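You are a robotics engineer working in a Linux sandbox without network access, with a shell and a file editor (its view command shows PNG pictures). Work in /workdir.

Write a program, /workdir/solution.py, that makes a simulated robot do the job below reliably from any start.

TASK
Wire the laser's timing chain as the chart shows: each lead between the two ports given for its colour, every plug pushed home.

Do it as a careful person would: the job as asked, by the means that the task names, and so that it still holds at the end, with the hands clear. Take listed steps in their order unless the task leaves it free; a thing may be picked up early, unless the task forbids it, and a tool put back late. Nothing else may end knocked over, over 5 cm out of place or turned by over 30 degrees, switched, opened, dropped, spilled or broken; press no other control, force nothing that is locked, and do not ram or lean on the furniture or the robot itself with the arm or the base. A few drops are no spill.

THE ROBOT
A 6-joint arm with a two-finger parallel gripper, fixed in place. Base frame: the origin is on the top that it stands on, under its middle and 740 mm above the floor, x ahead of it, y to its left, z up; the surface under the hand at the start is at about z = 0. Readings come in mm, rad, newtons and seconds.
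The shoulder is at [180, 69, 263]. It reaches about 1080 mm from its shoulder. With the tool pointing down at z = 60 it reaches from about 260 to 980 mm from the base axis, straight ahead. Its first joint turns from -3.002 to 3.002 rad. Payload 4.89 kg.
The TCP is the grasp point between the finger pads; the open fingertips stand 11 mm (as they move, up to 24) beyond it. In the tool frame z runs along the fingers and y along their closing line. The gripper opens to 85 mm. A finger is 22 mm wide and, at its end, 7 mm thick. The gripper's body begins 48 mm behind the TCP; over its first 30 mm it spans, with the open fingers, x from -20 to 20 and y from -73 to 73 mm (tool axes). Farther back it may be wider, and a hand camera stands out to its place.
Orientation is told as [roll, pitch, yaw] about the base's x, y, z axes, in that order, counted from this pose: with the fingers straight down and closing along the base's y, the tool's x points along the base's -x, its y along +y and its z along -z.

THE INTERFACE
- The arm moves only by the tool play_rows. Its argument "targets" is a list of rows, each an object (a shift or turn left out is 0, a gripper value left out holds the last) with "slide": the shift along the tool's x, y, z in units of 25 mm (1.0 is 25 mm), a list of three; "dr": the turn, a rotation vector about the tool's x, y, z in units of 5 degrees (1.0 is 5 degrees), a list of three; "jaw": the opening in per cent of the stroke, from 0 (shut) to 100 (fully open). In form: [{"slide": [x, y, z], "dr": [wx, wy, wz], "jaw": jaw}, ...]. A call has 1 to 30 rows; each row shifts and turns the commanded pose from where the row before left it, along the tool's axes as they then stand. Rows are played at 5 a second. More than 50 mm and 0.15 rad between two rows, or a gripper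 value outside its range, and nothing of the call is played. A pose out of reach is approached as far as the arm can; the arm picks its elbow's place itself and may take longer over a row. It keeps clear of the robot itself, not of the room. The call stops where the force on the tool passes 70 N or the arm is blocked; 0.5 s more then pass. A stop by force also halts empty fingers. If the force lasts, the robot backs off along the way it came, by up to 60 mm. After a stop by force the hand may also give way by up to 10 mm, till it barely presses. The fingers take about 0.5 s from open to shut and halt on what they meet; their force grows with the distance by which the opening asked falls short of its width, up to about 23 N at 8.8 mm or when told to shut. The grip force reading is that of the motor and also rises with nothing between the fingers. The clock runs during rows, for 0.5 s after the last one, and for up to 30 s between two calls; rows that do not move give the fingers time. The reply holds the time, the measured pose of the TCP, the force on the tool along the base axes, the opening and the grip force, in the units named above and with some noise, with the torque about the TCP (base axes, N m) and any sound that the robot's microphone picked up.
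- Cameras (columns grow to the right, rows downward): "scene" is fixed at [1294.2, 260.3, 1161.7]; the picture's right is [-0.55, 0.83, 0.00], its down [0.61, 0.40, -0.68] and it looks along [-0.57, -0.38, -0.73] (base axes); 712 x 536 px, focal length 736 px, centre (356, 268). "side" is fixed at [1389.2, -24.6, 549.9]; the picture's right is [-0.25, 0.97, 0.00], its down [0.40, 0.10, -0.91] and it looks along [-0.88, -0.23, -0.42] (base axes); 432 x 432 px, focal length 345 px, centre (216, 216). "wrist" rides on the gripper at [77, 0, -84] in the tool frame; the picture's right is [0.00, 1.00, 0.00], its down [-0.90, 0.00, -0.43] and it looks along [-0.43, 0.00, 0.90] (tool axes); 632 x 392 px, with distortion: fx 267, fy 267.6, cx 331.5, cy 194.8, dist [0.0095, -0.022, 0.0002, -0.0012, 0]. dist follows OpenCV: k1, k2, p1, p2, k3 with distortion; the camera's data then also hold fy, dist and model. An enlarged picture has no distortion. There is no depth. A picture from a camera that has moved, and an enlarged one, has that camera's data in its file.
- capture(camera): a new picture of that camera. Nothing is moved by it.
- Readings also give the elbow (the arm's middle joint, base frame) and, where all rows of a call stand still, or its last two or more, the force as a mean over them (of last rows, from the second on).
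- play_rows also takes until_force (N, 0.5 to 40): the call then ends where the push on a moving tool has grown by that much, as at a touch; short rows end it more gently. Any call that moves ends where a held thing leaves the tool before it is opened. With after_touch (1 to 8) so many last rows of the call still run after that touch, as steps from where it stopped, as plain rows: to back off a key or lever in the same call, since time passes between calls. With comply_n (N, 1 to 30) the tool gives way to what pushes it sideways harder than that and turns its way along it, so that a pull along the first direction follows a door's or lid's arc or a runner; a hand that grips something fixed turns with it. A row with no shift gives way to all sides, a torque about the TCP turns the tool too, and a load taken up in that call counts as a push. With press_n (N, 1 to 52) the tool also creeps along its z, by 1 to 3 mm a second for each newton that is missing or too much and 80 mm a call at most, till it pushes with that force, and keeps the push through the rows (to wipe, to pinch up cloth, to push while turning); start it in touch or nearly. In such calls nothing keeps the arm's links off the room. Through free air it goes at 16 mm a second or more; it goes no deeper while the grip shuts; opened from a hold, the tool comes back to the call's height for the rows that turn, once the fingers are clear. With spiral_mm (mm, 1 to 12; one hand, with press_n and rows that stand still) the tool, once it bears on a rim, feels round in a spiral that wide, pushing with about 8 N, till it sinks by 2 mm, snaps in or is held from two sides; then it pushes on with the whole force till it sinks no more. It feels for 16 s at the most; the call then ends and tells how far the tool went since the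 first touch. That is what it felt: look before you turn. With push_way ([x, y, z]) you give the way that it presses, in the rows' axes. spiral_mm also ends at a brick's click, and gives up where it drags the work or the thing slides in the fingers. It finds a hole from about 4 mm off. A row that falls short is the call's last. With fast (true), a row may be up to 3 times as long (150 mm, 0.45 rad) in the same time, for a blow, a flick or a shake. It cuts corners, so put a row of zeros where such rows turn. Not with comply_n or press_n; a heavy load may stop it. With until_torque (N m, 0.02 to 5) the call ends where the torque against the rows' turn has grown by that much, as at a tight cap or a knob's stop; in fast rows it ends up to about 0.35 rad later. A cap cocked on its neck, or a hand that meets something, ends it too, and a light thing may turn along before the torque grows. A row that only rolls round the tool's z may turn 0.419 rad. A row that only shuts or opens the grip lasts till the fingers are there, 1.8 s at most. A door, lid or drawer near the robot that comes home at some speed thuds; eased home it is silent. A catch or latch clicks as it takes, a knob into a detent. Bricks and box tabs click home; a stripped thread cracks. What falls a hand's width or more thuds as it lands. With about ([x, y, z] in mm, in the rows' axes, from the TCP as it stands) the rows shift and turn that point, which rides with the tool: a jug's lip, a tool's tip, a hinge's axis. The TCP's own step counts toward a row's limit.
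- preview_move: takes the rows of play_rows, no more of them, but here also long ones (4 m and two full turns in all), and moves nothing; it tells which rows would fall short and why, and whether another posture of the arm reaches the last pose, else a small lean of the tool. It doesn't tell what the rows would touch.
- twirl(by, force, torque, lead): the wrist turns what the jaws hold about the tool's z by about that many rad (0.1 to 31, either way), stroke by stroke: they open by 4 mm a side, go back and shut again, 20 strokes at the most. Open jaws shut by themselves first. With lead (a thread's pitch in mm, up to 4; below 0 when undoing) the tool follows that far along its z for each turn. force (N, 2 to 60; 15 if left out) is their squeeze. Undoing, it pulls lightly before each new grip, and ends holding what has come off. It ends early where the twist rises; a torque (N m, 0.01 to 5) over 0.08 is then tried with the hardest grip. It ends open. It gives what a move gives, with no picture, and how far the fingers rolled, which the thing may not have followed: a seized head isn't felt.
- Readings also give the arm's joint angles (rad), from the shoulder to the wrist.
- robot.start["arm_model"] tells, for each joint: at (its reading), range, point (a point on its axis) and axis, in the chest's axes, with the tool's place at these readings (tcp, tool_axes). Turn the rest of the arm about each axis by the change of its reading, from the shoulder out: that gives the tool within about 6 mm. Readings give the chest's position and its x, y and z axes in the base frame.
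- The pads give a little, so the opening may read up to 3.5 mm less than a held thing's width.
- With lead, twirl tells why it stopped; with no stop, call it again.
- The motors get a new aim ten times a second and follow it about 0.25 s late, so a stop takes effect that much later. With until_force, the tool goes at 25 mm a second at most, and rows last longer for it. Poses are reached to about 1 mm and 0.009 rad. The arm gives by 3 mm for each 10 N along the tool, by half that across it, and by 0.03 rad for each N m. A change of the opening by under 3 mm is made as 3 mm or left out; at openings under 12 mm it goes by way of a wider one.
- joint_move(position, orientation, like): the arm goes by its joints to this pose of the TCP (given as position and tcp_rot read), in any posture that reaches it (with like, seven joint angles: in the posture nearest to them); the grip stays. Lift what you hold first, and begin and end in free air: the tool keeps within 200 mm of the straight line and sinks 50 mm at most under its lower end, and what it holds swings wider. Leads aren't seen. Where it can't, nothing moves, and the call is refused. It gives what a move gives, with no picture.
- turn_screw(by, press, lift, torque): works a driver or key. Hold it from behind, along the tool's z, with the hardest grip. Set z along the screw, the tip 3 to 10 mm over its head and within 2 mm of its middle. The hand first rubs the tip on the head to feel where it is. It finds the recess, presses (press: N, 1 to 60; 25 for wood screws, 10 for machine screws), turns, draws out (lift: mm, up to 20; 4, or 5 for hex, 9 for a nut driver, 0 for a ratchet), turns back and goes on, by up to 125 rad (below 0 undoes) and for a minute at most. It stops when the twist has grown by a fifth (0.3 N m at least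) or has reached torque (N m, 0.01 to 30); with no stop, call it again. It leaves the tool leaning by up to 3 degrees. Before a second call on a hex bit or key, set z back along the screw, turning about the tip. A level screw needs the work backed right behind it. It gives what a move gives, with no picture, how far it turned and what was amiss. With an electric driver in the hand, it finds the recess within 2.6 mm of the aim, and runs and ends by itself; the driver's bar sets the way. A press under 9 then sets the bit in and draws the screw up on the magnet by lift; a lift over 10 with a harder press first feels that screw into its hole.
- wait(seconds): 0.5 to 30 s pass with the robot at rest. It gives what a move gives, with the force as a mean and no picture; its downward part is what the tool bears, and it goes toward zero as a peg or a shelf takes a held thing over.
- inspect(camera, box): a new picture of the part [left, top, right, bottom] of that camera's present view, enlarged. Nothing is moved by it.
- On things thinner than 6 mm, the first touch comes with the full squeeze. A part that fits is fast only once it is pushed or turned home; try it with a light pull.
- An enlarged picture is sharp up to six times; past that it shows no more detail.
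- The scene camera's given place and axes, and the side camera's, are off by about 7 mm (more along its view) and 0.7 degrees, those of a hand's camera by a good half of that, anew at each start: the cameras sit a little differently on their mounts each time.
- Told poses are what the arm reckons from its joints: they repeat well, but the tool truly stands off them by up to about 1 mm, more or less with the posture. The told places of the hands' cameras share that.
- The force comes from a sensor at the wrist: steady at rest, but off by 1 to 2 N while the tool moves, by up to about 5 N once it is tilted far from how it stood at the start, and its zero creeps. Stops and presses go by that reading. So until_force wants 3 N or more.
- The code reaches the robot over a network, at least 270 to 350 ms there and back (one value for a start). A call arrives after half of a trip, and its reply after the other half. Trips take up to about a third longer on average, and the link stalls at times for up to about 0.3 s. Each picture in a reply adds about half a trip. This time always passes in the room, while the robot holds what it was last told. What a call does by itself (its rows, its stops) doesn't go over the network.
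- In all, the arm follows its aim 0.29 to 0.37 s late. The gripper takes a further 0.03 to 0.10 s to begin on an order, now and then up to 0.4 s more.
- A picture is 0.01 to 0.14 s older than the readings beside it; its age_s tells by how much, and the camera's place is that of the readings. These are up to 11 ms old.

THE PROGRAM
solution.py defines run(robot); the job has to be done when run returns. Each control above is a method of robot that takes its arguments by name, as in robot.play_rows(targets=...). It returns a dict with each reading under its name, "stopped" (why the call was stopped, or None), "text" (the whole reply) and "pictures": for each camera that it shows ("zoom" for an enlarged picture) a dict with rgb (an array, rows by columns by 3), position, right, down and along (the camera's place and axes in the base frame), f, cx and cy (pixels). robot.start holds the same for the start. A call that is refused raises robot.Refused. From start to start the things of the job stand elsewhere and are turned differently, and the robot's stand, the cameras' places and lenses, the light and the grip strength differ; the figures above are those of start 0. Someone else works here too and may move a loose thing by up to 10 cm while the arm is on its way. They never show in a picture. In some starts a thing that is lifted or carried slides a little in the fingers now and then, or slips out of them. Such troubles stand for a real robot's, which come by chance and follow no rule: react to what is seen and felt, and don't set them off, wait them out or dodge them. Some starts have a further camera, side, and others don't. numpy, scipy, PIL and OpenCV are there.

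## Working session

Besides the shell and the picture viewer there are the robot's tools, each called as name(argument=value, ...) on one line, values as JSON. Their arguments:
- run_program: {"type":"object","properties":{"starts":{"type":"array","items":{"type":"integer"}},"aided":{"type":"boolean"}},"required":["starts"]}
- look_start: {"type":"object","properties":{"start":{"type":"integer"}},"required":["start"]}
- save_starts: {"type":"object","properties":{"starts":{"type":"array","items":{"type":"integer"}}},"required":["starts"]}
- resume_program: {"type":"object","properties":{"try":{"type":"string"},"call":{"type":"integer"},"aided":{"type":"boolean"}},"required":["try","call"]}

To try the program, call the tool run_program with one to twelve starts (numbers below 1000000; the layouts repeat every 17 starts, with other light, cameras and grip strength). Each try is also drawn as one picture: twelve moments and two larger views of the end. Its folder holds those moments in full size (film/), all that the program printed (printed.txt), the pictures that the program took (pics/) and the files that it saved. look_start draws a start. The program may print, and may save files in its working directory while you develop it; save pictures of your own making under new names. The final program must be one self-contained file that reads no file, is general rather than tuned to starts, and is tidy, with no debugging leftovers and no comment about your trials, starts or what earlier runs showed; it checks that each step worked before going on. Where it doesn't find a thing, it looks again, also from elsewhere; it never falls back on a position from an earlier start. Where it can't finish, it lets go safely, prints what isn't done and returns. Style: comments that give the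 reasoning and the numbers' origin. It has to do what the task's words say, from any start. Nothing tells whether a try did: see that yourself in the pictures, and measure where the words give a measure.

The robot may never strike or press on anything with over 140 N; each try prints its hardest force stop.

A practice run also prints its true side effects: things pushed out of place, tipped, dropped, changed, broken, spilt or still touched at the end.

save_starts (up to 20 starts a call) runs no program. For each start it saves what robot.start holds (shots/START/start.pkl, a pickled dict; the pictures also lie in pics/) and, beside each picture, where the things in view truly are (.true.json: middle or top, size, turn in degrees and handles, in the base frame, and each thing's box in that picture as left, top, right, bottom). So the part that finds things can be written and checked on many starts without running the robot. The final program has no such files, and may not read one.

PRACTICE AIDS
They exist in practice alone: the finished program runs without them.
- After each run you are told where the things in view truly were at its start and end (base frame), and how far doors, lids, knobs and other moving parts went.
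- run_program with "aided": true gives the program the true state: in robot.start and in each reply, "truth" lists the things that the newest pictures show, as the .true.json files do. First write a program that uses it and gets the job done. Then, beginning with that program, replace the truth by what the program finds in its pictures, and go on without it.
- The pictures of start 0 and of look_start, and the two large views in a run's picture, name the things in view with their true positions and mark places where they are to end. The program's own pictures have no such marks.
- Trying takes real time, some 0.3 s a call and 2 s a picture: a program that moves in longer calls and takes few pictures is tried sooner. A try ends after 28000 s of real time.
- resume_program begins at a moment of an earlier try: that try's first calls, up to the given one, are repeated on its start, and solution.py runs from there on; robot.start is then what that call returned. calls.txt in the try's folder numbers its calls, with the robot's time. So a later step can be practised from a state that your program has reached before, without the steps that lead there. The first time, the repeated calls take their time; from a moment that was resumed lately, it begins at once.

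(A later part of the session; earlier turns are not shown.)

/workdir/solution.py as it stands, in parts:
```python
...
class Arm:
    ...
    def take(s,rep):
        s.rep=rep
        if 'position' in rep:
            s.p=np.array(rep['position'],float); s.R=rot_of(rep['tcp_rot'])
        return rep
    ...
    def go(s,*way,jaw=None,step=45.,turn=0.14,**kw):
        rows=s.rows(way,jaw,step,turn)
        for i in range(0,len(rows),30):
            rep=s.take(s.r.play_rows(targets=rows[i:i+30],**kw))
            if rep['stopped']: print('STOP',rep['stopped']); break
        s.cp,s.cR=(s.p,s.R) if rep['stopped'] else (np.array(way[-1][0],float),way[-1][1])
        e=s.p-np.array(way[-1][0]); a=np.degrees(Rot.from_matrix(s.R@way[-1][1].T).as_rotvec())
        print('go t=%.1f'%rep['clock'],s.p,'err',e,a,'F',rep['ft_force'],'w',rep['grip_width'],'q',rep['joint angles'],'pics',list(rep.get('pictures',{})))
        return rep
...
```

View /workdir/dev/m1.png

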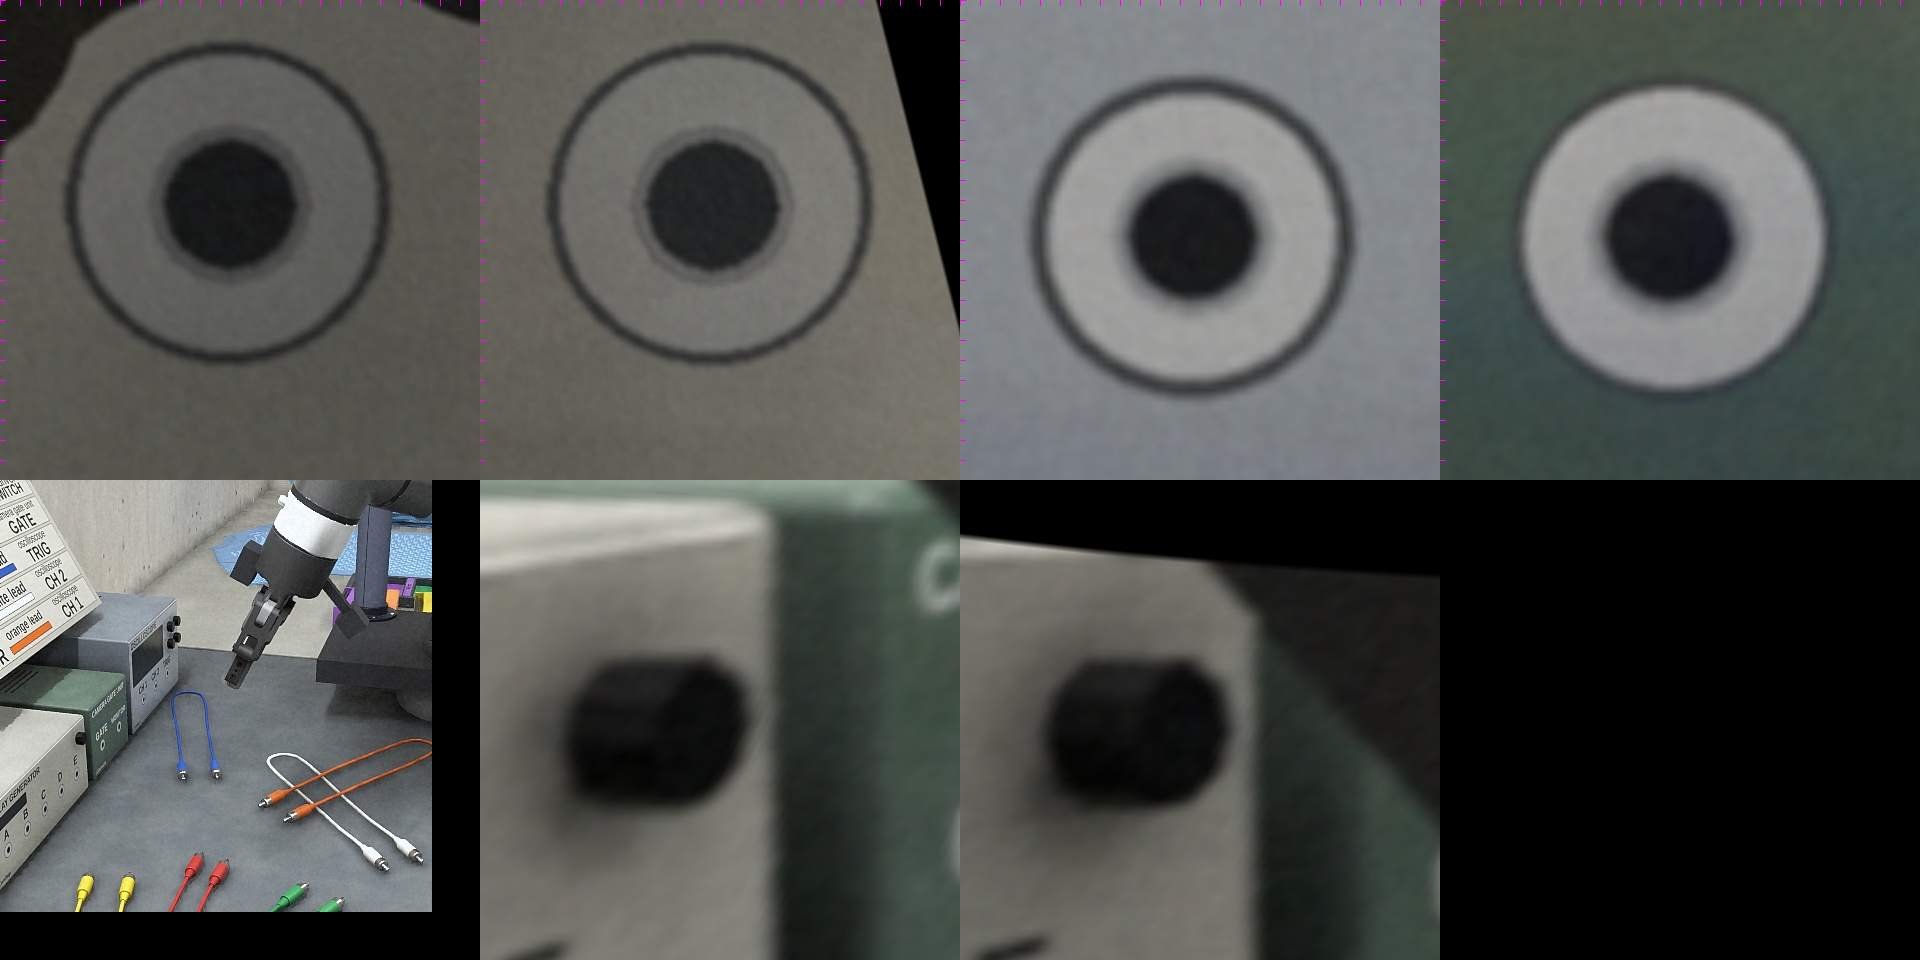

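```bash
mkdir -p /workdir/dev/parts; cd /workdir/dev; cat > parts/10_head.py <<'E'
"""Wire the laser's timing chain.

Lengths are in mm, angles in rad and forces in N, in the robot's base frame unless said otherwise.
"""
import itertools
import math
from dataclasses import dataclass, field, replace

import cv2
import numpy as np
from scipy.optimize import least_squares
from scipy.spatial.transform import Rotation

deg = math.radians
UP = np.array([0.0, 0.0, 1.0])

# The chart: each lead's colour and its two ports.
CHART = {
    "red": ("A", "LAMP"),
    "yellow": ("B", "Q-SWITCH"),
    "green": ("C", "GATE"),
    "blue": ("D", "TRIG"),
    "white": ("E", "CH 2"),
    "orange": ("MONITOR", "CH 1"),
}

# The instruments, measured on rectified pictures of their panels. In an instrument's own frame u runs along
# the panel (to the left as one faces it) from its middle, n out of the panel, and z up from the bench.
# name: (middle in the row's frame, width, height, ports' u, knobs' u and z)
INSTRUMENTS = {
    "laser driver": (250.0, 210.0, 128.0, {"LAMP": 30.0, "Q-SWITCH": -30.0}, [(-75.0, 100.0)]),
    "delay generator": (0.0, 250.0, 104.0, {"A": 90.0, "B": 45.0, "C": 0.0, "D": -45.0, "E": -90.0}, [(-100.0, 83.0)]),
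    "gate unit": (-205.0, 130.0, 104.0, {"GATE": 30.0, "MONITOR": -30.0}, []),
    "oscilloscope": (-395.0, 220.0, 144.0, {"CH 1": 60.0, "CH 2": 5.0, "TRIG": -50.0},
                     [(u, z) for u in (-55.0, -83.0) for z in (87.0, 113.0)]),
}
INSTRUMENT_DEPTH = 200.0
KNOB_RADIUS, KNOB_LENGTH = 7.0, 10.0
PORT_HEIGHT, HOLE_RADIUS, RING_RADIUS = 40.0, 3.25, 7.45

# A plug, measured on enlarged pictures, from its tip backward: pin, metal collar, coloured barrel, boot.
PIN_END, COLLAR_END, BARREL_END, BOOT_END = 9.0, 17.0, 41.0, 52.0
PIN_RADIUS, PLUG_RADIUS, BOOT_RADII, CABLE_RADIUS = 2.5, 6.5, (4.4, 3.2), 2.0

STROKE = 85.0
FINGER_END = 24.0  # the nearly shut fingertips stand this far beyond the TCP
FINGER_HALF_WIDTH = 11.0


def unit(v):
    return v / np.linalg.norm(v, axis=-1, keepdims=True)


def level(heading):
    """The level direction with this heading."""
    return np.array([math.cos(heading), math.sin(heading), 0.0])


def wrap(angle):
    return (angle + math.pi) % math.tau - math.pi


@dataclass
class Frame:
    """A place and turn on the bench, with local coordinates (u, n, z)."""
    x: float
    y: float
    turn: float

    @property
    def axes(self):
        return np.array([level(self.turn), level(self.turn + math.pi / 2), UP])

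    def to_base(self, local):
        return np.asarray(local, float) @ self.axes + [self.x, self.y, 0.0]

    def to_local(self, points):
        return (np.asarray(points, float) - [self.x, self.y, 0.0]) @ self.axes.T

    def shifted(self, u):
        return Frame(*self.to_base([u, 0.0, 0.0])[:2], self.turn)

    @property
    def inward(self):
        """The heading that points into a panel of this frame."""
        return self.turn - math.pi / 2


E
cat > parts/20_view.py <<'E'
# ----------------------------------------------------------------------------------------------- pictures

class View:
    """A picture with its camera. `error` corrects the told camera: a turn and a shift in its own axes."""

    def __init__(self, picture, error=np.zeros(6)):
        self.rgb = picture["rgb"]
        left, _, right = np.linalg.svd([picture["right"], picture["down"], picture["along"]])
        self.told_axes, self.told_place = left @ right, np.array(picture["position"], float)
        self.focal = np.array([picture["f"], picture.get("fy", picture["f"])], float)
        self.centre = np.array([picture["cx"], picture["cy"]], float)
        self.dist = picture.get("dist")
        self.correct(error)

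    def correct(self, error):
        self.axes = Rotation.from_rotvec(error[:3]).as_matrix() @ self.told_axes
        self.place = self.told_place + error[3:] @ self.told_axes

    def _distort(self, xy):
        if self.dist is None:
            return xy
        k1, k2, p1, p2, k3 = self.dist
        x, y = xy[..., 0], xy[..., 1]
        r2 = np.minimum(x * x + y * y, 2.6)  # the polynomial folds back beyond the picture's corners
        gain = 1 + r2 * (k1 + r2 * (k2 + r2 * k3))
        return np.stack([x * gain + 2 * p1 * x * y + p2 * (r2 + 2 * x * x),
                         y * gain + p1 * (r2 + 2 * y * y) + 2 * p2 * x * y], -1)

    def project(self, points):
        local = (np.asarray(points, float) - self.place) @ self.axes.T
        return self._distort(local[..., :2] / np.maximum(local[..., 2:], 1e-3)) * self.focal + self.centre

    def ray(self, pixels):
        xy = seen = (np.asarray(pixels, float) - self.centre) / self.focal
        for _ in range(0 if self.dist is None else 20):
            xy = xy + seen - self._distort(xy)
        return unit(np.concatenate([xy, np.ones_like(xy[..., :1])], -1) @ self.axes)

    def at_height(self, pixels, z):
        """Where the rays through these pixels meet the level z."""
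        ray = self.ray(pixels)
        return self.place + ray * (z - self.place[2]) / ray[..., 2:]

    def scale(self, point):
        """Pixels per mm at this point."""
        return self.focal[0] / max((point - self.place) @ self.axes[2], 1.0)

    def shows(self, pixels, margin=0):
        height, width = self.rgb.shape[:2]
        return ((pixels >= margin) & (pixels <= np.array([width, height]) - 1 - margin)).all(-1)


def sample(image, pixels):
    """The image's values at pixels of any array shape, interpolated."""
    flat = np.clip(pixels, -10, 5000).astype(np.float32).reshape(-1, 2)
    count = len(flat)
    flat = np.resize(flat, (-(-count // 1024), 1024, 2))  # remap takes maps of limited side length only
    values = cv2.remap(image, flat, None, cv2.INTER_LINEAR, borderMode=cv2.BORDER_REPLICATE)
    return values.reshape(-1, *image.shape[2:])[:count].reshape(pixels.shape[:-1] + image.shape[2:])


def blur(image, sigma):
    return cv2.GaussianBlur(image.astype(np.float32), (0, 0), sigma)


def peaks(score, least, radius):
    """(row, column) of the local maxima of at least that score, the best first."""
    top = cv2.dilate(score, np.ones((2 * radius + 1,) * 2, np.uint8))
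    found = np.argwhere((score >= top) & (score >= least))
    return found[np.argsort(-score[tuple(found.T)])]


def grid(*axes):
    return np.stack(np.meshgrid(*axes, indexing="ij"), -1).reshape(-1, len(axes))


E
cat > parts/30_ports.py <<'E'
# ---------------------------------------------------------------------------------- instruments and ports

# The row of instruments as coarse patches of colour: (u's, n's, z's, RGB) in the frame of the delay generator.
ROW_PATCHES = [
    (range(190, 330, 45), [-40, -100], [128], (90, 90, 95)),      # laser driver: top, front
    (range(190, 330, 45), [10], [60], (38, 40, 45)),
    (range(-105, 106, 35), [-15, -50], [104], (215, 215, 205)),   # delay generator: top, front
    (range(-105, 106, 35), [0], [25, 60], (165, 165, 152)),
    (range(-255, -150, 25), [-15, -50], [104], (120, 155, 130)),  # gate unit: top, front
    (range(-255, -150, 25), [0], [25, 60], (70, 100, 82)),
    (range(-480, -300, 35), [-15, -50], [144], (150, 160, 178)),  # oscilloscope: top, front, screen
    (range(-480, -300, 35), [0], [25], (135, 142, 155)),
    (range(-410, -300, 35), [0], [104], (30, 33, 38)),
    (range(-450, 130, 50), [40, 150], [0], (110, 115, 120)),      # the bench before them
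]


def tones(rgb):
    """Lightness, greenness and warmth in logarithms: exposure and colour cast only add constants to them."""
    red, green, blue = np.moveaxis(np.log(np.asarray(rgb, np.float32) + 8), -1, 0)
    return np.stack([(red + green + blue) / 3, green - (red + blue) / 2, red - blue], -1)


def guess_row(view):
    """The row's frame, to a few cm, from a fixed camera's picture, and how well it matches (1 at best)."""
    points = np.concatenate([grid(u, n, z) for u, n, z, _ in ROW_PATCHES]).astype(float)
    wanted = tones([rgb for u, n, z, rgb in ROW_PATCHES for _ in grid(u, n, z)])
    wanted = unit((wanted - wanted.mean(0)).T).T
    image = tones(blur(view.rgb, 1.5))

    def match(frames):
        x, y, cos, sin = frames[:, :1], frames[:, 1:2], np.cos(frames[:, 2:]), np.sin(frames[:, 2:])
        u, n, z = points.T
        seen = sample(image, view.project(np.stack([x + cos * u - sin * n, y + sin * u + cos * n, 0 * x + z], -1)))
        seen -= seen.mean(1, keepdims=True)
        return ((seen * wanted).sum(1) / (np.linalg.norm(seen, axis=1) + 1e-3)).mean(1)

    # Try the gate unit's green top at each of the greenest places within the arm's reach, in every turn.
    places = grid(np.arange(-700, 1100, 20.0), np.arange(-1100, 1100, 20.0), [INSTRUMENTS["gate unit"][2]])
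    pixels = view.project(places)
    green = np.where(view.shows(pixels), sample(blur(image[..., 1], 6.0), pixels), -1)
    places = places[np.argsort(-green)[:300]]
    tried = [np.column_stack([places[:, :2] - Frame(0, 0, turn).to_base([-205, -30, 0])[:2], np.full(300, turn)])
             for turn in np.radians(np.arange(-180, 180, 5))]
    best = np.concatenate(tried)[np.concatenate([match(frames) for frames in tried]).argmax()]
    near = best + grid(np.arange(-30, 31, 5), np.arange(-30, 31, 5), np.radians(np.arange(-6, 7, 1.5)))
    score = match(near)
    return Frame(*near[np.argsort(-score)[:20]].mean(0)), score.max()


def find_rings(view, frame, u_range, z_range):
    """Pixels of what looks like a port on this part of a panel's plane, the best first, with their scores."""
    step = 0.5
    us, zs = np.arange(u_range[0] - 7, u_range[1] + 7.1, step), np.arange(z_range[0] - 7, z_range[1] + 7.1, step)
    pixels = view.project(frame.to_base(grid(us, [0.0], zs))).reshape(len(us), len(zs), 2)
    light = sample(np.log(blur(view.rgb.mean(2), 0.7) + 10), pixels)
    radius = np.hypot(*np.mgrid[-14:15, -14:15]) * step
    inside = (radius <= 6.6).astype(np.float32)  # what lies outside the ring differs from panel to panel
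    wanted = blur(radius > HOLE_RADIUS, 1.5)
    wanted = (wanted - (wanted * inside).sum() / inside.sum()) * inside
    mean, square = (cv2.filter2D(v, -1, inside / inside.sum()) for v in (light, light * light))
    # The constant keeps faint mottling from scoring like a hole.
    spread = np.sqrt(np.maximum(square - mean * mean, 0) + 0.05 ** 2)
    score = cv2.filter2D(light, -1, wanted / np.linalg.norm(wanted)) / (spread * math.sqrt(inside.sum()))
    score[~view.shows(pixels, 2)] = 0
    score, pixels = score[14:-14, 14:-14], pixels[14:-14, 14:-14]
    return [(pixels[i, j], score[i, j]) for i, j in peaks(score, 0.7, 8)]


def centre_ring(view, frame, pixel):
    """The exact pixel of a port's middle, from the edges of its hole and ring; None if they don't fit."""
    ray, normal = view.ray(pixel), frame.axes[1]
    middle = view.place - ray * frame.to_local(view.place)[1] / (ray @ normal)
    light = np.log(blur(view.rgb.mean(2), max(0.6, 0.15 * view.scale(middle))) + 10)
    angles = np.linspace(0, math.tau, 48, endpoint=False)
    spokes = np.outer(np.cos(angles), frame.axes[0]) + np.outer(np.sin(angles), UP)
    for reach in (1.5, 0.8):
        offsets = np.linspace(-reach, reach, 41)
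        rows, misses = [], []
        for index, (radius, sign) in enumerate([(HOLE_RADIUS, 1), (RING_RADIUS, -1)]):
            profile = sample(light, view.project(middle + spokes[:, None] * (radius + offsets)[:, None]))
            slope = sign * np.gradient(profile, offsets, axis=1)
            best = slope.argmax(1)
            clear = (best > 0) & (best < 40) & (slope.max(1) > 0.08)
            # Unknowns: the middle's shift, and each edge's radius, which blur changes a little.
            rows.append(np.column_stack([np.cos(angles), np.sin(angles), np.tile(np.eye(2)[index], (48, 1))])[clear])
            misses.append(offsets[best][clear])
        rows, misses = np.concatenate(rows), np.concatenate(misses)
        if len(rows) < 36:
            return None
        fit = least_squares(lambda x: np.append(rows @ x - misses, x[2:]), np.zeros(4), loss="cauchy", f_scale=0.15)
        middle = middle + fit.x[0] * frame.axes[0] + fit.x[1] * UP
    return view.project(middle) if (np.abs(fit.fun[:-2]) < 0.3).sum() >= 36 else None


class Bench:
    """The instruments: where their ports are, and what room they leave to the arm."""

    def __init__(self, row):
        self.frames = {name: row.shifted(spec[0]) for name, spec in INSTRUMENTS.items()}
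        self.owner = {port: name for name, spec in INSTRUMENTS.items() for port in spec[3]}
        self.port_height = PORT_HEIGHT

    @property
    def row(self):
        return self.frames["delay generator"]

    def panel(self, port):
        return self.frames[self.owner[port]]

    def port(self, port):
        return self.panel(port).to_base([INSTRUMENTS[self.owner[port]][3][port], 0.0, self.port_height])

    def see_port(self, view, port, within):
        """The pixel of that port, sought so many mm around where it should be, or None."""
        panel = self.panel(port)
        u, _, z = panel.to_local(self.port(port))
        for pixel, _ in find_rings(view, panel, (u - within, u + within), (z - within, z + within))[:2]:
            pixel = centre_ring(view, panel, pixel)
            if pixel is not None:
                return pixel
        return None

    def fit_row(self, view):
        """Shift and turn the row so that its pattern of ports lies on the rings in a wide picture."""
        rings = find_rings(view, self.row, (-520, 200), (-20, 100))[:60]
        if len(rings) < 5:
            return False
        spots = view.at_height(np.array([pixel for pixel, _ in rings]), PORT_HEIGHT)
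        us = np.array([middle + u for name, (middle, _, _, ports, _) in INSTRUMENTS.items()
                       for u in ports.values() if name != "laser driver"])
        best, best_score = None, 4.0  # five ports at least: fewer could be shifted along the row by a port
        for (a, b), (ua, ub) in itertools.product(itertools.permutations(spots, 2), itertools.combinations(us, 2)):
            if not 80 < ua - ub < 280 or abs(math.dist(a, b) / (ua - ub) - 1) > 0.04:
                continue
            turn = math.atan2(a[1] - b[1], a[0] - b[0])
            frame = Frame(*((a + b) / 2 - level(turn) * (ua + ub) / 2)[:2], turn)
            if abs(wrap(turn - self.row.turn)) > deg(15) or math.hypot(frame.x - self.row.x, frame.y - self.row.y) > 110:
                continue
            miss = np.linalg.norm(frame.to_base(grid(us, [0], [PORT_HEIGHT]))[:, None] - spots, axis=2).min(1)
            score = np.maximum(1 - (miss / 8) ** 2, 0).sum()
            if score > best_score:
                best, best_score = frame, score
        if best is not None:
            self.frames = Bench(best).frames
        return best is not None

    def fit_pair(self, view, name):
        """Place an instrument with two ports, which may stand out of line, by the best such pair of rings."""
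        frame, (left, right) = self.frames[name], INSTRUMENTS[name][3].values()
        rings = [(view.at_height(pixel, self.port_height), score)
                 for pixel, score in find_rings(view, frame, (-150, 170), (-50, 80))[:30]]
        best, best_score = None, 0.0
        for (a, score_a), (b, score_b) in itertools.permutations(rings, 2):
            found = Frame(*((a + b) / 2)[:2], math.atan2(a[1] - b[1], a[0] - b[0]))
            u, n, _ = frame.to_local((a + b) / 2)
            if abs(math.dist(a, b) - left + right) < 3 and abs(wrap(found.turn - frame.turn)) < deg(40) \
                    and -60 < u < 120 and -60 < n < 130 and score_a + score_b > best_score:
                best, best_score = found, score_a + score_b
        if best is not None:
            self.frames[name] = best
        return best is not None

    def adjust(self, sightings):
        """Fit the instruments' frames and the hand camera's error to (view, port, pixel) sightings.

        Returns that error and each sighting's miss in mm.
        """
        names = list(self.frames)
        views = list({id(view): view for view, _, _ in sightings}.values())
        start = np.concatenate([np.zeros(6), [PORT_HEIGHT]] + [[f.x, f.y, f.turn] for f in self.frames.values()])
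        # The camera's error is told as about 0.4 degrees and 4 mm; the arm's own as up to 1 mm.
        spread = np.concatenate([[deg(0.4)] * 3, [3.0] * 3, [0.5]] + [[10.0, 10.0, deg(3)]] * len(names))

        def misses(x):
            for view in views:
                view.correct(x[:6])
            self.port_height = x[6]
            self.frames = {name: Frame(*x[7 + 3 * i:10 + 3 * i]) for i, name in enumerate(names)}
            ports = {port: self.port(port) for port in self.owner}
            return np.array([(view.project(ports[port]) - pixel) / view.scale(ports[port])
                             for view, port, pixel in sightings])

        fit = least_squares(lambda x: np.append(misses(x).ravel() / 0.4, (x - start) / spread), start,
                            x_scale=spread, loss="soft_l1", f_scale=2.0)
        return fit.x[:6], np.linalg.norm(misses(fit.x), axis=1)

    def distance(self, points):
        """Each point's distance from the instruments, their knobs and the chart (below 0 inside)."""
        def from_box(local, middle, half):
            beyond = np.abs(local - middle) - half
            return np.linalg.norm(np.maximum(beyond, 0), axis=-1) + np.minimum(beyond.max(-1), 0)

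        # The chart's lower edge is 85 mm behind the panels and 165 mm up; it leans back by over 30 degrees.
        _, n, z = np.moveaxis(self.row.to_local(points), -1, 0)
        least = np.maximum(n + 80, (n + 80) * math.cos(deg(30)) + (z - 165) * math.sin(deg(30)))
        for name, (_, width, height, _, knobs) in INSTRUMENTS.items():
            local = self.frames[name].to_local(points)
            least = np.minimum(least, from_box(local, [0, -INSTRUMENT_DEPTH / 2, 0],
                                               [width / 2, INSTRUMENT_DEPTH / 2, height]))
            for u, z in knobs:
                least = np.minimum(least, from_box(local, [u, 0, z], [KNOB_RADIUS, KNOB_LENGTH, KNOB_RADIUS]))
        return least


E
cat > parts/40_arm.py <<'E'
# ------------------------------------------------------------------------------------------------ the arm

TOOL_DOWN = np.diag([-1.0, 1.0, -1.0])


@dataclass(frozen=True)
class Pose:
    """A pose of the TCP. The camera is at the hand's back, and `heading` is the level way to its front.

    `tilt` swings the fingers forward from straight down; `roll` then turns the hand about the heading.
    """
    place: np.ndarray
    heading: float
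    tilt: float = 0.0
    roll: float = 0.0

    @staticmethod
    def of(place, axes):
        heading, roll, pitch = Rotation.from_matrix(axes @ TOOL_DOWN).as_euler("ZXY")
        return Pose(np.array(place, float), heading, -pitch, roll)

    @property
    def axes(self):
        """The tool's axes as columns."""
        return Rotation.from_euler("ZXY", [self.heading, self.roll, -self.tilt]).as_matrix() @ TOOL_DOWN

    def to_base(self, tool_points):
        return self.place + np.asarray(tool_points) @ self.axes.T

    def to_tool(self, points):
        return (np.asarray(points) - self.place) @ self.axes

    def moved(self, shift):
        return replace(self, place=self.place + shift)

    def putting(self, tool_point, at):
        """The same attitude, placed so that this point of the tool comes to lie there."""
        return replace(self, place=at - self.axes @ tool_point)

    def toward(self, other, share):
        return Pose(*(a + (b - a) * share for a, b in zip(vars(self).values(), vars(other).values())))


def box_points(xs, ys, zs):
    """Points about 6 mm apart on the surface of a box."""
    points = grid(*(np.linspace(a, b, 2 + int(abs(b - a) / 6)) for a, b in (xs, ys, zs)))
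    return points[((points == points.min(0)) | (points == points.max(0))).any(1)]


def hand_points(opening):
    """The hand's outline in the tool frame, for openings up to 40 mm, measured on pictures from its sides."""
    y = opening / 2
    finger = np.concatenate([
        box_points((-11, 11), (y, y + 6.5), (-13, FINGER_END)),  # pad
        box_points((-7, 7), (y + 6.5, y + 13), (-13, 17)),       # its back
        box_points((-15, 15), (y, y + 18), (-38, -13)),          # lower knuckle
        box_points((-20, 20), (0, y + 14), (-88, -38)),          # inner link
        box_points((-14, 14), (y + 18, y + 35), (-45, -19)),     # outer link, in two steps
        box_points((-14, 14), (y + 18, 62 + y / 3), (-80, -42)),
    ])
    angle, z = grid(np.linspace(0, math.tau, 32), np.linspace(-200, -100, 11)).T
    return np.concatenate([finger, finger * [1, -1, 1],
                           np.column_stack([40 * np.cos(angle), 40 * np.sin(angle), z]),  # body
                           box_points((-55, -32), (-18, 18), (-123, -81)),                # box at the front
                           box_points((64, 98), (-15, 15), (-118, -82))])                 # camera


class Arm:
    """Moves the arm by poses, and takes the hand camera's pictures."""

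    def __init__(self, robot):
        self.robot = robot
        self.reading = robot.start
        model = robot.start["arm_model"]
        points, axes = np.array(model["point"]), np.array(model["axis"])
        wrist = points[5] + axes[5] * ((points[6] - points[5]) @ axes[5])  # where the last two axes cross
        self.pivot = points[0] * [1, 1, 0]
        self.tool_length = math.dist(wrist, model["tcp"])
        self.side_offset = (wrist - points[0]) @ axes[1]
        self.twist_limit = model["range"][6][1] - deg(2)
        self.wide = View(robot.start["pictures"]["wrist"])
        self.camera_place = self.now.to_tool(self.wide.told_place)
        self.camera_axes = self.wide.told_axes @ self.now.axes
        self.camera_error = np.zeros(6)
        self.aim = self.unwound(self.now)  # rows go on from the commanded pose, not from the one reached
        self.jaw = robot.start["grip_width"]
        self.bench = None

    @property
    def now(self):
        return Pose.of(self.reading["position"],
                       Rotation.from_euler("xyz", self.reading["tcp_rot"]).as_matrix() @ TOOL_DOWN)

    @property
    def force(self):
        return np.array(self.reading.get("mean force", self.reading["ft_force"]), float)

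    @property
    def width(self):
        return self.reading["grip_width"]

    def _wrist(self, pose):
        """For the elbow-up posture: the wrist's middle, the first joint's angle and the two axes before the last."""
        along = pose.axes[:, 2]
        middle = pose.place - along * self.tool_length
        x, y, _ = middle - self.pivot
        swing = math.atan2(y, x) - math.asin(min(self.side_offset / max(math.hypot(x, y), 1.0), 1.0))
        side = level(swing + math.pi / 2)
        return middle, swing, side, unit(np.cross(side, along))

    def twist(self, pose):
        """The last joint's angle in this pose."""
        _, _, _, inward = self._wrist(pose)
        axes = pose.axes
        zero = np.cross(axes[:, 2], inward)
        return math.atan2(np.cross(zero, axes[:, 1]) @ axes[:, 2], zero @ axes[:, 1])

    def unwound(self, pose):
        """The pose with its heading counted so that going evenly between such poses keeps the last joint in range."""
        heading = self._wrist(pose)[1] - self.twist(pose)
        return replace(pose, heading=heading + wrap(pose.heading - heading))

    def clearance(self, pose, hand):
        """How far the hand (these points of it) and the wrist's housings stay from the instruments and chart."""
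        middle, _, side, inward = self._wrist(pose)
        # The housings as balls of 55 mm radius: the middle one is 100 mm long, the next reaches 140 mm aside.
        balls = [middle + inward * a - side * b for a, b in ((0, 0), (50, 0), (100, 0), (100, 70), (100, 140))]
        return min(self.bench.distance(pose.to_base(hand)).min(), self.bench.distance(np.array(balls)).min() - 55)

    @staticmethod
    def _steps(start, way, step, turn):
        """The poses along the way, at most so far and so much turned from one another."""
        steps = []
        for a, b in zip([start] + way, way):
            angle = math.hypot(b.heading - a.heading, b.tilt - a.tilt) + abs(b.roll - a.roll)
            count = max(1, math.ceil(math.dist(a.place, b.place) / step), math.ceil(angle / turn))
            steps += [a.toward(b, (i + 1) / count) for i in range(count)]
        return steps

    @staticmethod
    def _rows(start, steps):
        return [{"slide": (a.to_tool(b.place) / 25).tolist(),
                 "dr": (Rotation.from_matrix(a.axes.T @ b.axes).as_rotvec() / deg(5)).tolist()}
                for a, b in zip([start] + steps, steps)]

    def reaches(self, way):
        """Whether the arm can follow this way from where it is without meeting itself or a joint's end."""
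        way = [self.unwound(pose) for pose in way]
        if any(abs(self.twist(pose)) > self.twist_limit for pose in way):
            return False
        for coarse in (1, 1.5, 2.5, 5):  # a preview takes 30 rows at most
            steps = self._steps(self.aim, way, 40 * coarse, 0.2 * coarse)
            if len(steps) <= 30:
                break
        try:
            return "would fall short" not in self.robot.preview_move(targets=self._rows(self.aim, steps))
        except self.robot.Refused:
            return False

    def move(self, way, step=45.0, turn=0.14, jaw=None, **options):
        """Go through these poses, `step` mm a row; True if nothing stopped the arm."""
        steps = self._steps(self.aim, [self.unwound(pose) for pose in way], step, turn)
        self.jaw = self.jaw if jaw is None else jaw
        while steps:
            part, steps = steps[:30], steps[30:]
            rows = self._rows(self.aim, part)
            if jaw is not None:
                rows[0]["jaw"] = 100 * jaw / STROKE
            self.reading = self.robot.play_rows(targets=rows, **options)
            now = self.unwound(self.now)
            if self.reading["stopped"] and "until_force" in options:
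                # The commanded pose now lies on the way, as far along as the tool got.
                passed = self._steps(self.aim, part, 0.2, 0.02)
                self.aim = min([self.aim] + passed, key=lambda pose: math.dist(pose.place, now.place))
                return False
            if self.reading["stopped"] or "short" in self.reading["text"]:
                self.aim = now
                return False
            self.aim = part[-1]
        return True

    def grip(self, opening):
        self.jaw = opening
        self.reading = self.robot.play_rows(targets=[{"jaw": 100 * opening / STROKE}])

    def route(self, goal, margin=12.0):
        """A way to the goal that keeps clear of the instruments and that the arm can follow, or None."""
        goal, hand = self.unwound(goal), hand_points(min(self.jaw, 40.0))
        if abs(self.twist(goal)) > self.twist_limit:
            return None
        margin = min(margin, self.clearance(self.aim, hand) - 1, self.clearance(goal, hand) - 1)
        # If the straight way won't do, go by the open middle of the bench, lower or higher.
        half = self.aim.toward(goal, 0.5)
        u, n, z = self.bench.row.to_local(half.place)
        detours = [[self.unwound(replace(half, place=self.bench.row.to_base([max(u, least_u), max(n, least_n), z + up])))]
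                   for least_u, least_n, up in ((-500, 130, 0), (-150, 130, 30), (-50, 200, 60), (50, 250, 150))]
        for way in [[]] + detours:
            way = way + [goal]
            if all(self.clearance(pose, hand) >= margin for pose in self._steps(self.aim, way, 20.0, 0.15)) \
                    and self.reaches(way):
                return way
        return None

    def travel(self, goals, least_clearance=15.0, **how):
        """Go to the first of these poses that is clear and in reach; True if the arm got there."""
        hand = hand_points(min(self.jaw, 40.0))
        for goal in goals:
            way = self.route(goal) if self.clearance(goal, hand) >= least_clearance else None
            if way:
                return self.move(way, **how)
        return False

    def viewpoint(self, target, heading, elevation, distance, drop=0.0):
        """The pose that looks at the target along this heading, so steeply down and from so far.

        The target then lies by `drop` off the picture's middle, away from the fingers.
        """
        steepness = math.atan2(self.camera_axes[2, 2], -self.camera_axes[2, 0])
        sight = level(heading) * math.cos(elevation) - UP * math.sin(elevation)
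        return Pose(target, heading, steepness - elevation + drop).putting(self.camera_place, target - sight * distance)

    def look(self, points=None):
        """A picture of the hand camera, enlarged to these points if any are given, with the TCP's pose as `pose`."""
        box = None
        if points is not None:
            now = self.now
            self.wide.told_axes, self.wide.told_place = self.camera_axes @ now.axes.T, now.to_base(self.camera_place)
            self.wide.correct(self.camera_error)
            pixels, size = self.wide.project(np.reshape(points, (-1, 3))), np.array(self.wide.rgb.shape[1::-1])
            pixels = np.clip(pixels, 0, size)
            # Keep the picture's own proportions; enlarging more than six times shows nothing more.
            half = size * min(max((np.ptp(pixels, axis=0) / size).max(), 1 / 6), 1) / 2
            middle = np.clip((pixels.min(0) + pixels.max(0)) / 2, half, size - half)
            if half[0] < 0.4 * size[0]:
                box = [round(v) for v in (*(middle - half), *(middle + half))]
        if box:
            picture = self.robot.inspect(camera="wrist", box=box)["pictures"]["zoom"]
        else:
            picture = self.robot.capture(camera="wrist")["pictures"]["wrist"]
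        view = View(picture, self.camera_error)
        axes = view.told_axes.T @ self.camera_axes
        view.pose = Pose.of(view.told_place - axes @ self.camera_place, axes)
        return view


E
cat > parts/60_survey.py <<'E'
# ------------------------------------------------------------------------------------------------ the job

class Unfinished(Exception):
    """The job can't be carried on."""


def around(point, radius):
    return point + grid(*[[-radius, radius]] * 3)


def survey(arm):
    """Find the instruments and their ports, and calibrate the hand camera on them."""
    robot = arm.robot
    guesses = [guess_row(View(picture)) for name, picture in robot.start["pictures"].items() if name != "wrist"]
    for row, _ in sorted(guesses, key=lambda guess: -guess[1]):
        bench = arm.bench = Bench(row)
        # Stay far off at first: this guess may be 50 mm out.
        for u, elevation in ((-80, 38), (-20, 46), (-140, 42)):
            target = row.to_base([u, 0, PORT_HEIGHT])
            if arm.travel([arm.viewpoint(target, row.inward - deg(aside), deg(elevation), 330) for aside in (0, 15, 30)],
                          least_clearance=70, jaw=STROKE) \
                    and bench.fit_row(arm.look(row.to_base(grid([u - 220, u + 220], [0], [0, 80])))):
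                break
        else:
            continue
        break
    else:
        raise Unfinished("the instruments were not found")

    for aside, elevation in ((0, 45), (-15, 38), (15, 52)):
        frame = bench.frames["laser driver"]
        target = frame.to_base([0, 20, PORT_HEIGHT])
        if arm.travel([arm.viewpoint(target, frame.inward + deg(aside), deg(elevation), 290)], least_clearance=60) \
                and bench.fit_pair(arm.look(frame.to_base(grid([-110, 130], [-20, 70], [PORT_HEIGHT]))), "laser driver"):
            break
    else:
        raise Unfinished("the laser driver's ports were not found")

    # Views from different sides and heights tell the camera's error apart from the ports' places.
    # (ports, turn from straight on, elevation, distance)
    stations = [(("LAMP", "Q-SWITCH"), -25, 35, 220), (("LAMP", "Q-SWITCH"), 35, 35, 220),
                (("A", "B", "C", "D", "E"), 35, 38, 250), (("A", "B", "C", "D", "E"), 0, 60, 250),
                (("A", "B", "C", "D", "E"), -40, 30, 240), (("D", "E", "GATE", "MONITOR"), 0, 38, 210),
                (("GATE", "MONITOR"), -40, 32, 200), (("CH 1", "CH 2", "TRIG"), -50, 28, 270),
                (("CH 1", "CH 2", "TRIG"), -10, 50, 240)]
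    sightings = []

    def sight(ports, aside, elevation, distance):
        places = np.array([bench.port(port) for port in ports])
        goals = [arm.viewpoint(places.mean(0), bench.panel(ports[0]).inward + deg(aside - more), deg(elevation + up),
                               distance + back, deg(drop))
                 for more, up, back, drop in ((0, 0, 0, 0), (15, 5, 20, 0), (25, 10, 30, -10), (35, 10, 60, -15))]
        if arm.travel(goals, least_clearance=25):
            view = arm.look([around(place, 18) for place in places])
            pixels = {port: bench.see_port(view, port, 12) for port in ports}
            sightings.extend((view, port, pixel) for port, pixel in pixels.items() if pixel is not None)

    for station in stations:
        sight(*station)
    for aside, elevation in ((-20, 45), (10, 42), (-35, 40), (None, None)):
        arm.camera_error, misses = bench.adjust(sightings)
        good = [port for (_, port, _), miss in zip(sightings, misses) if miss < 1.5]
        unsure = [ports for _, _, _, ports, _ in INSTRUMENTS.values() if sum(good.count(port) > 1 for port in ports) < 2]
        if not unsure:
            return bench
        if aside is None:
            raise Unfinished(f"the ports {[port for ports in unsure for port in ports]} were not seen well")
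        for ports in unsure:
            sight(tuple(ports), aside, elevation, 240)


E
cat > harness.py <<'E'

# ===================== development harness (not part of the final program) =====================
import pickle as _pickle, time as _time
np.set_printoptions(precision=2, suppress=True, linewidth=200)
class _Recorder:
    def __init__(self, robot):
        self._r = robot; self.Refused = robot.Refused; self.start = robot.start; self.calls = 0
        self._f = open('log.pkl', 'wb'); self._put('start', {}, robot.start)
    def _put(self, name, kw, rep):
        if isinstance(rep, dict):
            rep = dict(rep)
            rep['pictures'] = {k: dict(v, rgb=cv2.imencode('.webp', v['rgb'], [cv2.IMWRITE_WEBP_QUALITY, 97])[1]) for k, v in rep.get('pictures', {}).items()}
        _pickle.dump((name, kw, rep), self._f); self._f.flush()
    def __getattr__(self, name):
        def call(**kw):
            try: rep = getattr(self._r, name)(**kw)
            except self.Refused as e:
                self._put(name, kw, str(e)); print('REFUSED', name, e); raise
            self.calls += 1
            self._put(name, kw, rep)
            return rep
        return call
_real_run = run
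def run(robot):
    t = _time.time(); c = _time.process_time()
    try: _real_run(_Recorder(robot))
    finally: print('real %.0f s, cpu %.0f s' % (_time.time() - t, _time.process_time() - c))
E
cat > exp_survey.py <<'E'
def run(robot):
    arm=Arm(robot)
    old=Bench.adjust
    def adj(self,s):
        e,m=old(self,s); print('adjust',len(s),'err',np.degrees(e[:3]),e[3:],'h %.2f'%self.port_height,'miss',np.round(np.median(m),2),np.round(m.max(),2)); return e,m
    Bench.adjust=adj
    bench=survey(arm)
    print('t',arm.reading['clock'],'twist',arm.twist(arm.now),arm.reading['joint angles'][6])
    row=bench.row
    print('row',round(row.x,1),round(row.y,1),round(math.degrees(row.turn),2),'base at',row.to_local([0,0,0]))
    for n,f in bench.frames.items(): print('  ',n,row.to_local([f.x,f.y,0])[:2],round(math.degrees(f.turn-row.turn),2))
    arm.grip(24)
    # overhead views
    for u,n in [(-100,180),(150,180),(150,380),(-100,380)]:
        t=row.to_base([u,n,0])
        ok=arm.travel([arm.viewpoint(t,row.inward,deg(80),330,deg(15))])
        arm.look(); arm.look(row.to_base(grid([u-150,u+150],[n-90,n+90],[0])))
        print('over',u,n,ok)
    # reach
    arm.travel([Pose(row.to_base([-100,110,90]),row.inward,deg(15))])
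    for port in ['TRIG','CH 2','CH 1','MONITOR','LAMP']:
        out=[]
        for tilt in (12,18,25):
            for roll in (0,8,16,24,32,40,50):
                f=bench.panel(port); g=np.array([0,0,FINGER_END]); P=Pose(np.zeros(3),f.inward,deg(tilt),deg(-roll))
                end=P.putting(g,bench.port(port)+f.axes[1]*20); pre=end.moved(f.axes[1]*30)
                if arm.reaches([replace(pre,place=row.to_base([-150,70,70])),pre,end]):
                    out.append((tilt,roll,round(arm.clearance(end,hand_points(13)),1))); break
            else: out.append((tilt,None))
        print(port,out)
E
cat > build.sh <<'E'
#!/bin/bash
# usage: build.sh [experiment.py|final]
cd /workdir/dev
if [ "$1" = final ]; then cat parts/*.py > ../solution.py; else cat parts/*.py $1 harness.py > ../solution.py; fi
cat parts/*.py > sol.py
python3 -m py_compile ../solution.py && wc -l ../solution.py
E
chmod +x build.sh; ./build.sh exp_survey.py
```

```text
742 ../solution.py
```

run_program(starts=[0,4,7], aided=true)

```text
start 0: the program ran to its end; ended at 60 s after 69 calls; force stops 0; side effects: none; picture: runs/006_start0/film.png
truly, at the start (base frame, mm): green lead middle [746.0, -208.0, 3.0]; green plug middle [610.0, -123.0, 6.0], turned 63.0 degrees; green plug middle [592.0, -162.0, 6.0], turned 65.0 degrees; white lead middle [364.0, -169.0, 3.0]; white plug middle [476.0, -55.0, 7.0], turned -65.0 degrees; white plug middle [502.0, -89.0, 7.0], turned -130.0 degrees; red lead middle [726.0, -263.0, 3.0]; red plug middle [571.0, -246.0, 6.0], turned -93.0 degrees; red plug middle [564.0, -275.0, 6.0], turned -90.0 degrees; orange lead middle [276.0, -120.0, 4.0]; orange plug middle [424.0, -187.0, 7.0], turned 25.0 degrees; orange plug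 middle [396.0, -225.0, 7.0], turned -118.0 degrees; yellow lead middle [782.0, -323.0, 3.0]; yellow plug middle [622.0, -331.0, 7.0], turned 93.0 degrees; yellow plug middle [630.0, -373.0, 7.0], turned 59.0 degrees; blue lead middle [194.0, -388.0, 3.0]
truly, at the end (base frame, mm): green lead middle [746.0, -208.0, 3.0]; green plug middle [610.0, -123.0, 6.0], turned 63.0 degrees; green plug middle [592.0, -162.0, 6.0], turned 65.0 degrees; white lead middle [364.0, -169.0, 3.0]; white plug middle [476.0, -55.0, 7.0], turned -65.0 degrees; white plug middle [502.0, -89.0, 7.0], turned -130.0 degrees; red lead middle [726.0, -263.0, 3.0]; red plug middle [571.0, -246.0, 6.0], turned -93.0 degrees; red plug middle [564.0, -275.0, 6.0], turned -90.0 degrees; orange lead middle [276.0, -120.0, 4.0]; orange plug middle [424.0, -187.0, 7.0], turned 25.0 degrees; orange plug middle [396.0, -225.0, 7.0], turned -118.0 degrees; yellow lead middle [782.0, -323.0, 3.0]; yellow plug middle [622.0, -331.0, 7.0], turned 93.0 degrees; yellow plug middle [630.0, -373.0, 7.0], turned 59.0 degrees; blue lead middle [194.0, -388.0, 3.0]
adjust 29 err [ 0.11 -0.05 -0.03] [-1.71 -1.    2.06] h 39.79 miss 0.12 0.25
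adjust 31 err [ 0.09 -0.07 -0.01] [-1.79 -0.94  2.02] h 39.77 miss 0.12 0.25
t 35.5 twist 0.8308559087063797 0.833
row 544.0 -455.5 -0.01 base at [-544.07  455.42    0.  ]
   laser driver [246.12  16.15] 2.05
   delay generator [0. 0.] 0.0
   gate unit [-205.06   -0.11] -0.03
   oscilloscope [-395.28   -0.14] -0.03
over -100 180 True
over 150 180 True
over 150 380 True
over -100 380 True
TRIG [(12, 0, np.float64(3.2)), (18, 8, np.float64(7.2)), (25, 8, np.float64(10.0))]
CH 2 [(12, 0, np.float64(7.5)), (18, 0, np.float64(9.5)), (25, 0, np.float64(10.0))]
CH 1 [(12, 0, np.float64(7.5)), (18, 0, np.float64(9.5)), (25, 0, np.float64(10.0))]
MONITOR [(12, 0, np.float64(9.2)), (18, 0, np.float64(9.5)), (25, 0, np.float64(10.0))]
LAMP [(12, 0, np.float64(9.2)), (18, 0, np.float64(9.5)), (25, 0, np.float64(10.0))]
real 37 s, cpu 3 s

start 4: the program ran to its end; ended at 85 s after 119 calls; force stops 0; side effects: none; picture: runs/006_start4/film.png
truly, at the start (base frame, mm): green lead middle [505.0, -556.0, 3.0]; green plug middle [432.0, -413.0, 7.0], turned -135.0 degrees; green plug middle [397.0, -438.0, 7.0], turned 24.0 degrees; white lead middle [198.0, -111.0, 3.0]; white plug middle [288.0, -243.0, 7.0], turned 36.0 degrees; white plug middle [250.0, -262.0, 7.0], turned -162.0 degrees; red lead middle [297.0, -598.0, 3.0]; red plug middle [241.0, -444.0, 6.0], turned 26.0 degrees; red plug middle [205.0, -471.0, 6.0], turned 26.0 degrees; orange lead middle [111.0, -240.0, 3.0]; orange plug middle [232.0, -345.0, 7.0], turned 50.0 degrees; orange plug middle [199.0, -374.0, 7.0], turned -148.0 degrees; yellow lead middle [325.0, -775.0, 3.0]; yellow plug middle [309.0, -615.0, 7.0], turned 7.0 degrees; yellow plug middle [266.0, -626.0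, 7.0], turned -133.0 degrees; blue lead middle [-44.0, -316.0, 3.0]
truly, at the end (base frame, mm): green lead middle [505.0, -556.0, 3.0]; green plug middle [432.0, -413.0, 7.0], turned -135.0 degrees; green plug middle [397.0, -438.0, 7.0], turned 24.0 degrees; white lead middle [198.0, -111.0, 3.0]; white plug middle [288.0, -243.0, 7.0], turned 36.0 degrees; white plug middle [250.0, -262.0, 7.0], turned -162.0 degrees; red lead middle [297.0, -598.0, 3.0]; red plug middle [241.0, -444.0, 6.0], turned 26.0 degrees; red plug middle [205.0, -471.0, 6.0], turned 26.0 degrees; orange lead middle [111.0, -240.0, 3.0]; orange plug middle [232.0, -345.0, 7.0], turned 50.0 degrees; orange plug middle [199.0, -374.0, 7.0], turned -148.0 degrees; yellow lead middle [325.0, -775.0, 3.0]; yellow plug middle [309.0, -615.0, 7.0], turned 7.0 degrees; yellow plug middle [266.0, -626.0, 7.0], turned -133.0 degrees; blue lead middle [-44.0, -316.0, 3.0]
adjust 29 err [-0.16 -0.01  0.02] [0.16 2.9  8.59] h 39.74 miss 0.13 0.26
adjust 31 err [-0.16 -0.01  0.03] [0.16 2.94 8.7 ] h 39.74 miss 0.15 0.27
t 39.7 twist 1.0186421653169768 1.021
row 170.0 -600.7 -44.91 base at [-544.55  305.4     0.  ]
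   laser driver [240.01   0.  ] 0.01
   delay generator [0. 0.] 0.0
   gate unit [-205.13    0.2 ] -0.05
   oscilloscope [-394.95    0.58] -0.06
over -100 180 True
over 150 180 True
over 150 380 True
over -100 380 True
TRIG [(12, None), (18, None), (25, None)]
CH 2 [(12, 50, np.float64(-12.0)), (18, 50, np.float64(0.1)), (25, 50, np.float64(10.0))]
CH 1 [(12, 32, np.float64(-1.1)), (18, 32, np.float64(2.0)), (25, 32, np.float64(10.0))]
MONITOR [(12, 8, np.float64(9.2)), (18, 8, np.float64(9.5)), (25, 8, np.float64(10.0))]
LAMP [(12, 0, np.float64(9.2)), (18, 0, np.float64(9.5)), (25, 0, np.float64(10.0))]
real 48 s, cpu 3 s

start 7: the program crashed; ended at 50 s after 64 calls; force stops 0; side effects: none; picture: runs/006_start7/film.png
truly, at the start (base frame, mm): green lead middle [838.0, -11.0, 3.0]; green plug middle [681.0, 18.0, 7.0], turned -82.0 degrees; green plug middle [679.0, -25.0, 7.0], turned 77.0 degrees; white lead middle [245.0, -24.0, 3.0]; white plug middle [386.0, 59.0, 7.0], turned -79.0 degrees; white plug middle [396.0, 17.0, 7.0], turned 107.0 degrees; red lead middle [622.0, -248.0, 3.0]; red plug middle [468.0, -211.0, 7.0], turned 78.0 degrees; red plug middle [459.0, -253.0, 7.0], turned 34.0 degrees; orange lead middle [317.0, -2.0, 4.0]; orange plug middle [471.0, -51.0, 6.0], turned -113.0 degrees; orange plug middle [449.0, -89.0, 7.0], turned -112.0 degrees; yellow lead middle [815.0, -228.0, 3.0]; yellow plug middle [658.0, -193.0, 7.0], turned -53.0 degrees; yellow plug middle [656.0, -246.0, 7.0], turned 114.0 degrees; blue lead middle [236.0, -205.0, 3.0]
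truly, at the end (base frame, mm): green lead middle [838.0, -11.0, 3.0]; green plug middle [681.0, 18.0, 7.0], turned -82.0 degrees; green plug middle [679.0, -25.0, 7.0], turned 77.0 degrees; white lead middle [245.0, -24.0, 3.0]; white plug middle [386.0, 59.0, 7.0], turned -79.0 degrees; white plug middle [396.0, 17.0, 7.0], turned 107.0 degrees; red lead middle [622.0, -248.0, 3.0]; red plug middle [468.0, -211.0, 7.0], turned 78.0 degrees; red plug middle [459.0, -253.0, 7.0], turned 34.0 degrees; orange lead middle [317.0, -2.0, 4.0]; orange plug middle [471.0, -51.0, 6.0], turned -113.0 degrees; orange plug middle [449.0, -89.0, 7.0], turned -112.0 degrees; yellow lead middle [815.0, -228.0, 3.0]; yellow plug middle [658.0, -193.0, 7.0], turned -53.0 degrees; yellow plug middle [656.0, -246.0, 7.0], turned 114.0 degrees; blue lead middle [236.0, -205.0, 3.0]
adjust 23 err [ 0.04 -0.13  0.3 ] [ 3.54  0.34 -3.45] h 39.28 miss 0.17 0.37
adjust 25 err [-0.04 -0.18  0.36] [ 3.28  0.61 -3.39] h 39.22 miss 0.2 0.38
adjust 25 err [-0.04 -0.18  0.36] [ 3.28  0.61 -3.39] h 39.22 miss 0.2 0.38
adjust 25 err [-0.04 -0.18  0.36] [ 3.28  0.61 -3.39] h 39.22 miss 0.2 0.38
real 32 s, cpu 5 s
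Traceback (most recent call last):
  File "solution.py", line 741, in run
    try: _real_run(_Recorder(robot))
         ~~~~~~~~~^^^^^^^^^^^^^^^^^^
  File "solution.py", line 692, in run
    bench=survey(arm)
  File "solution.py", line 681, in survey
    raise Unfinished(f"the ports {[port for ports in unsure for port in ports]} were not seen well")
<run_path>.Unfinished: the ports ['CH 1', 'CH 2', 'TRIG'] were not seen well
```

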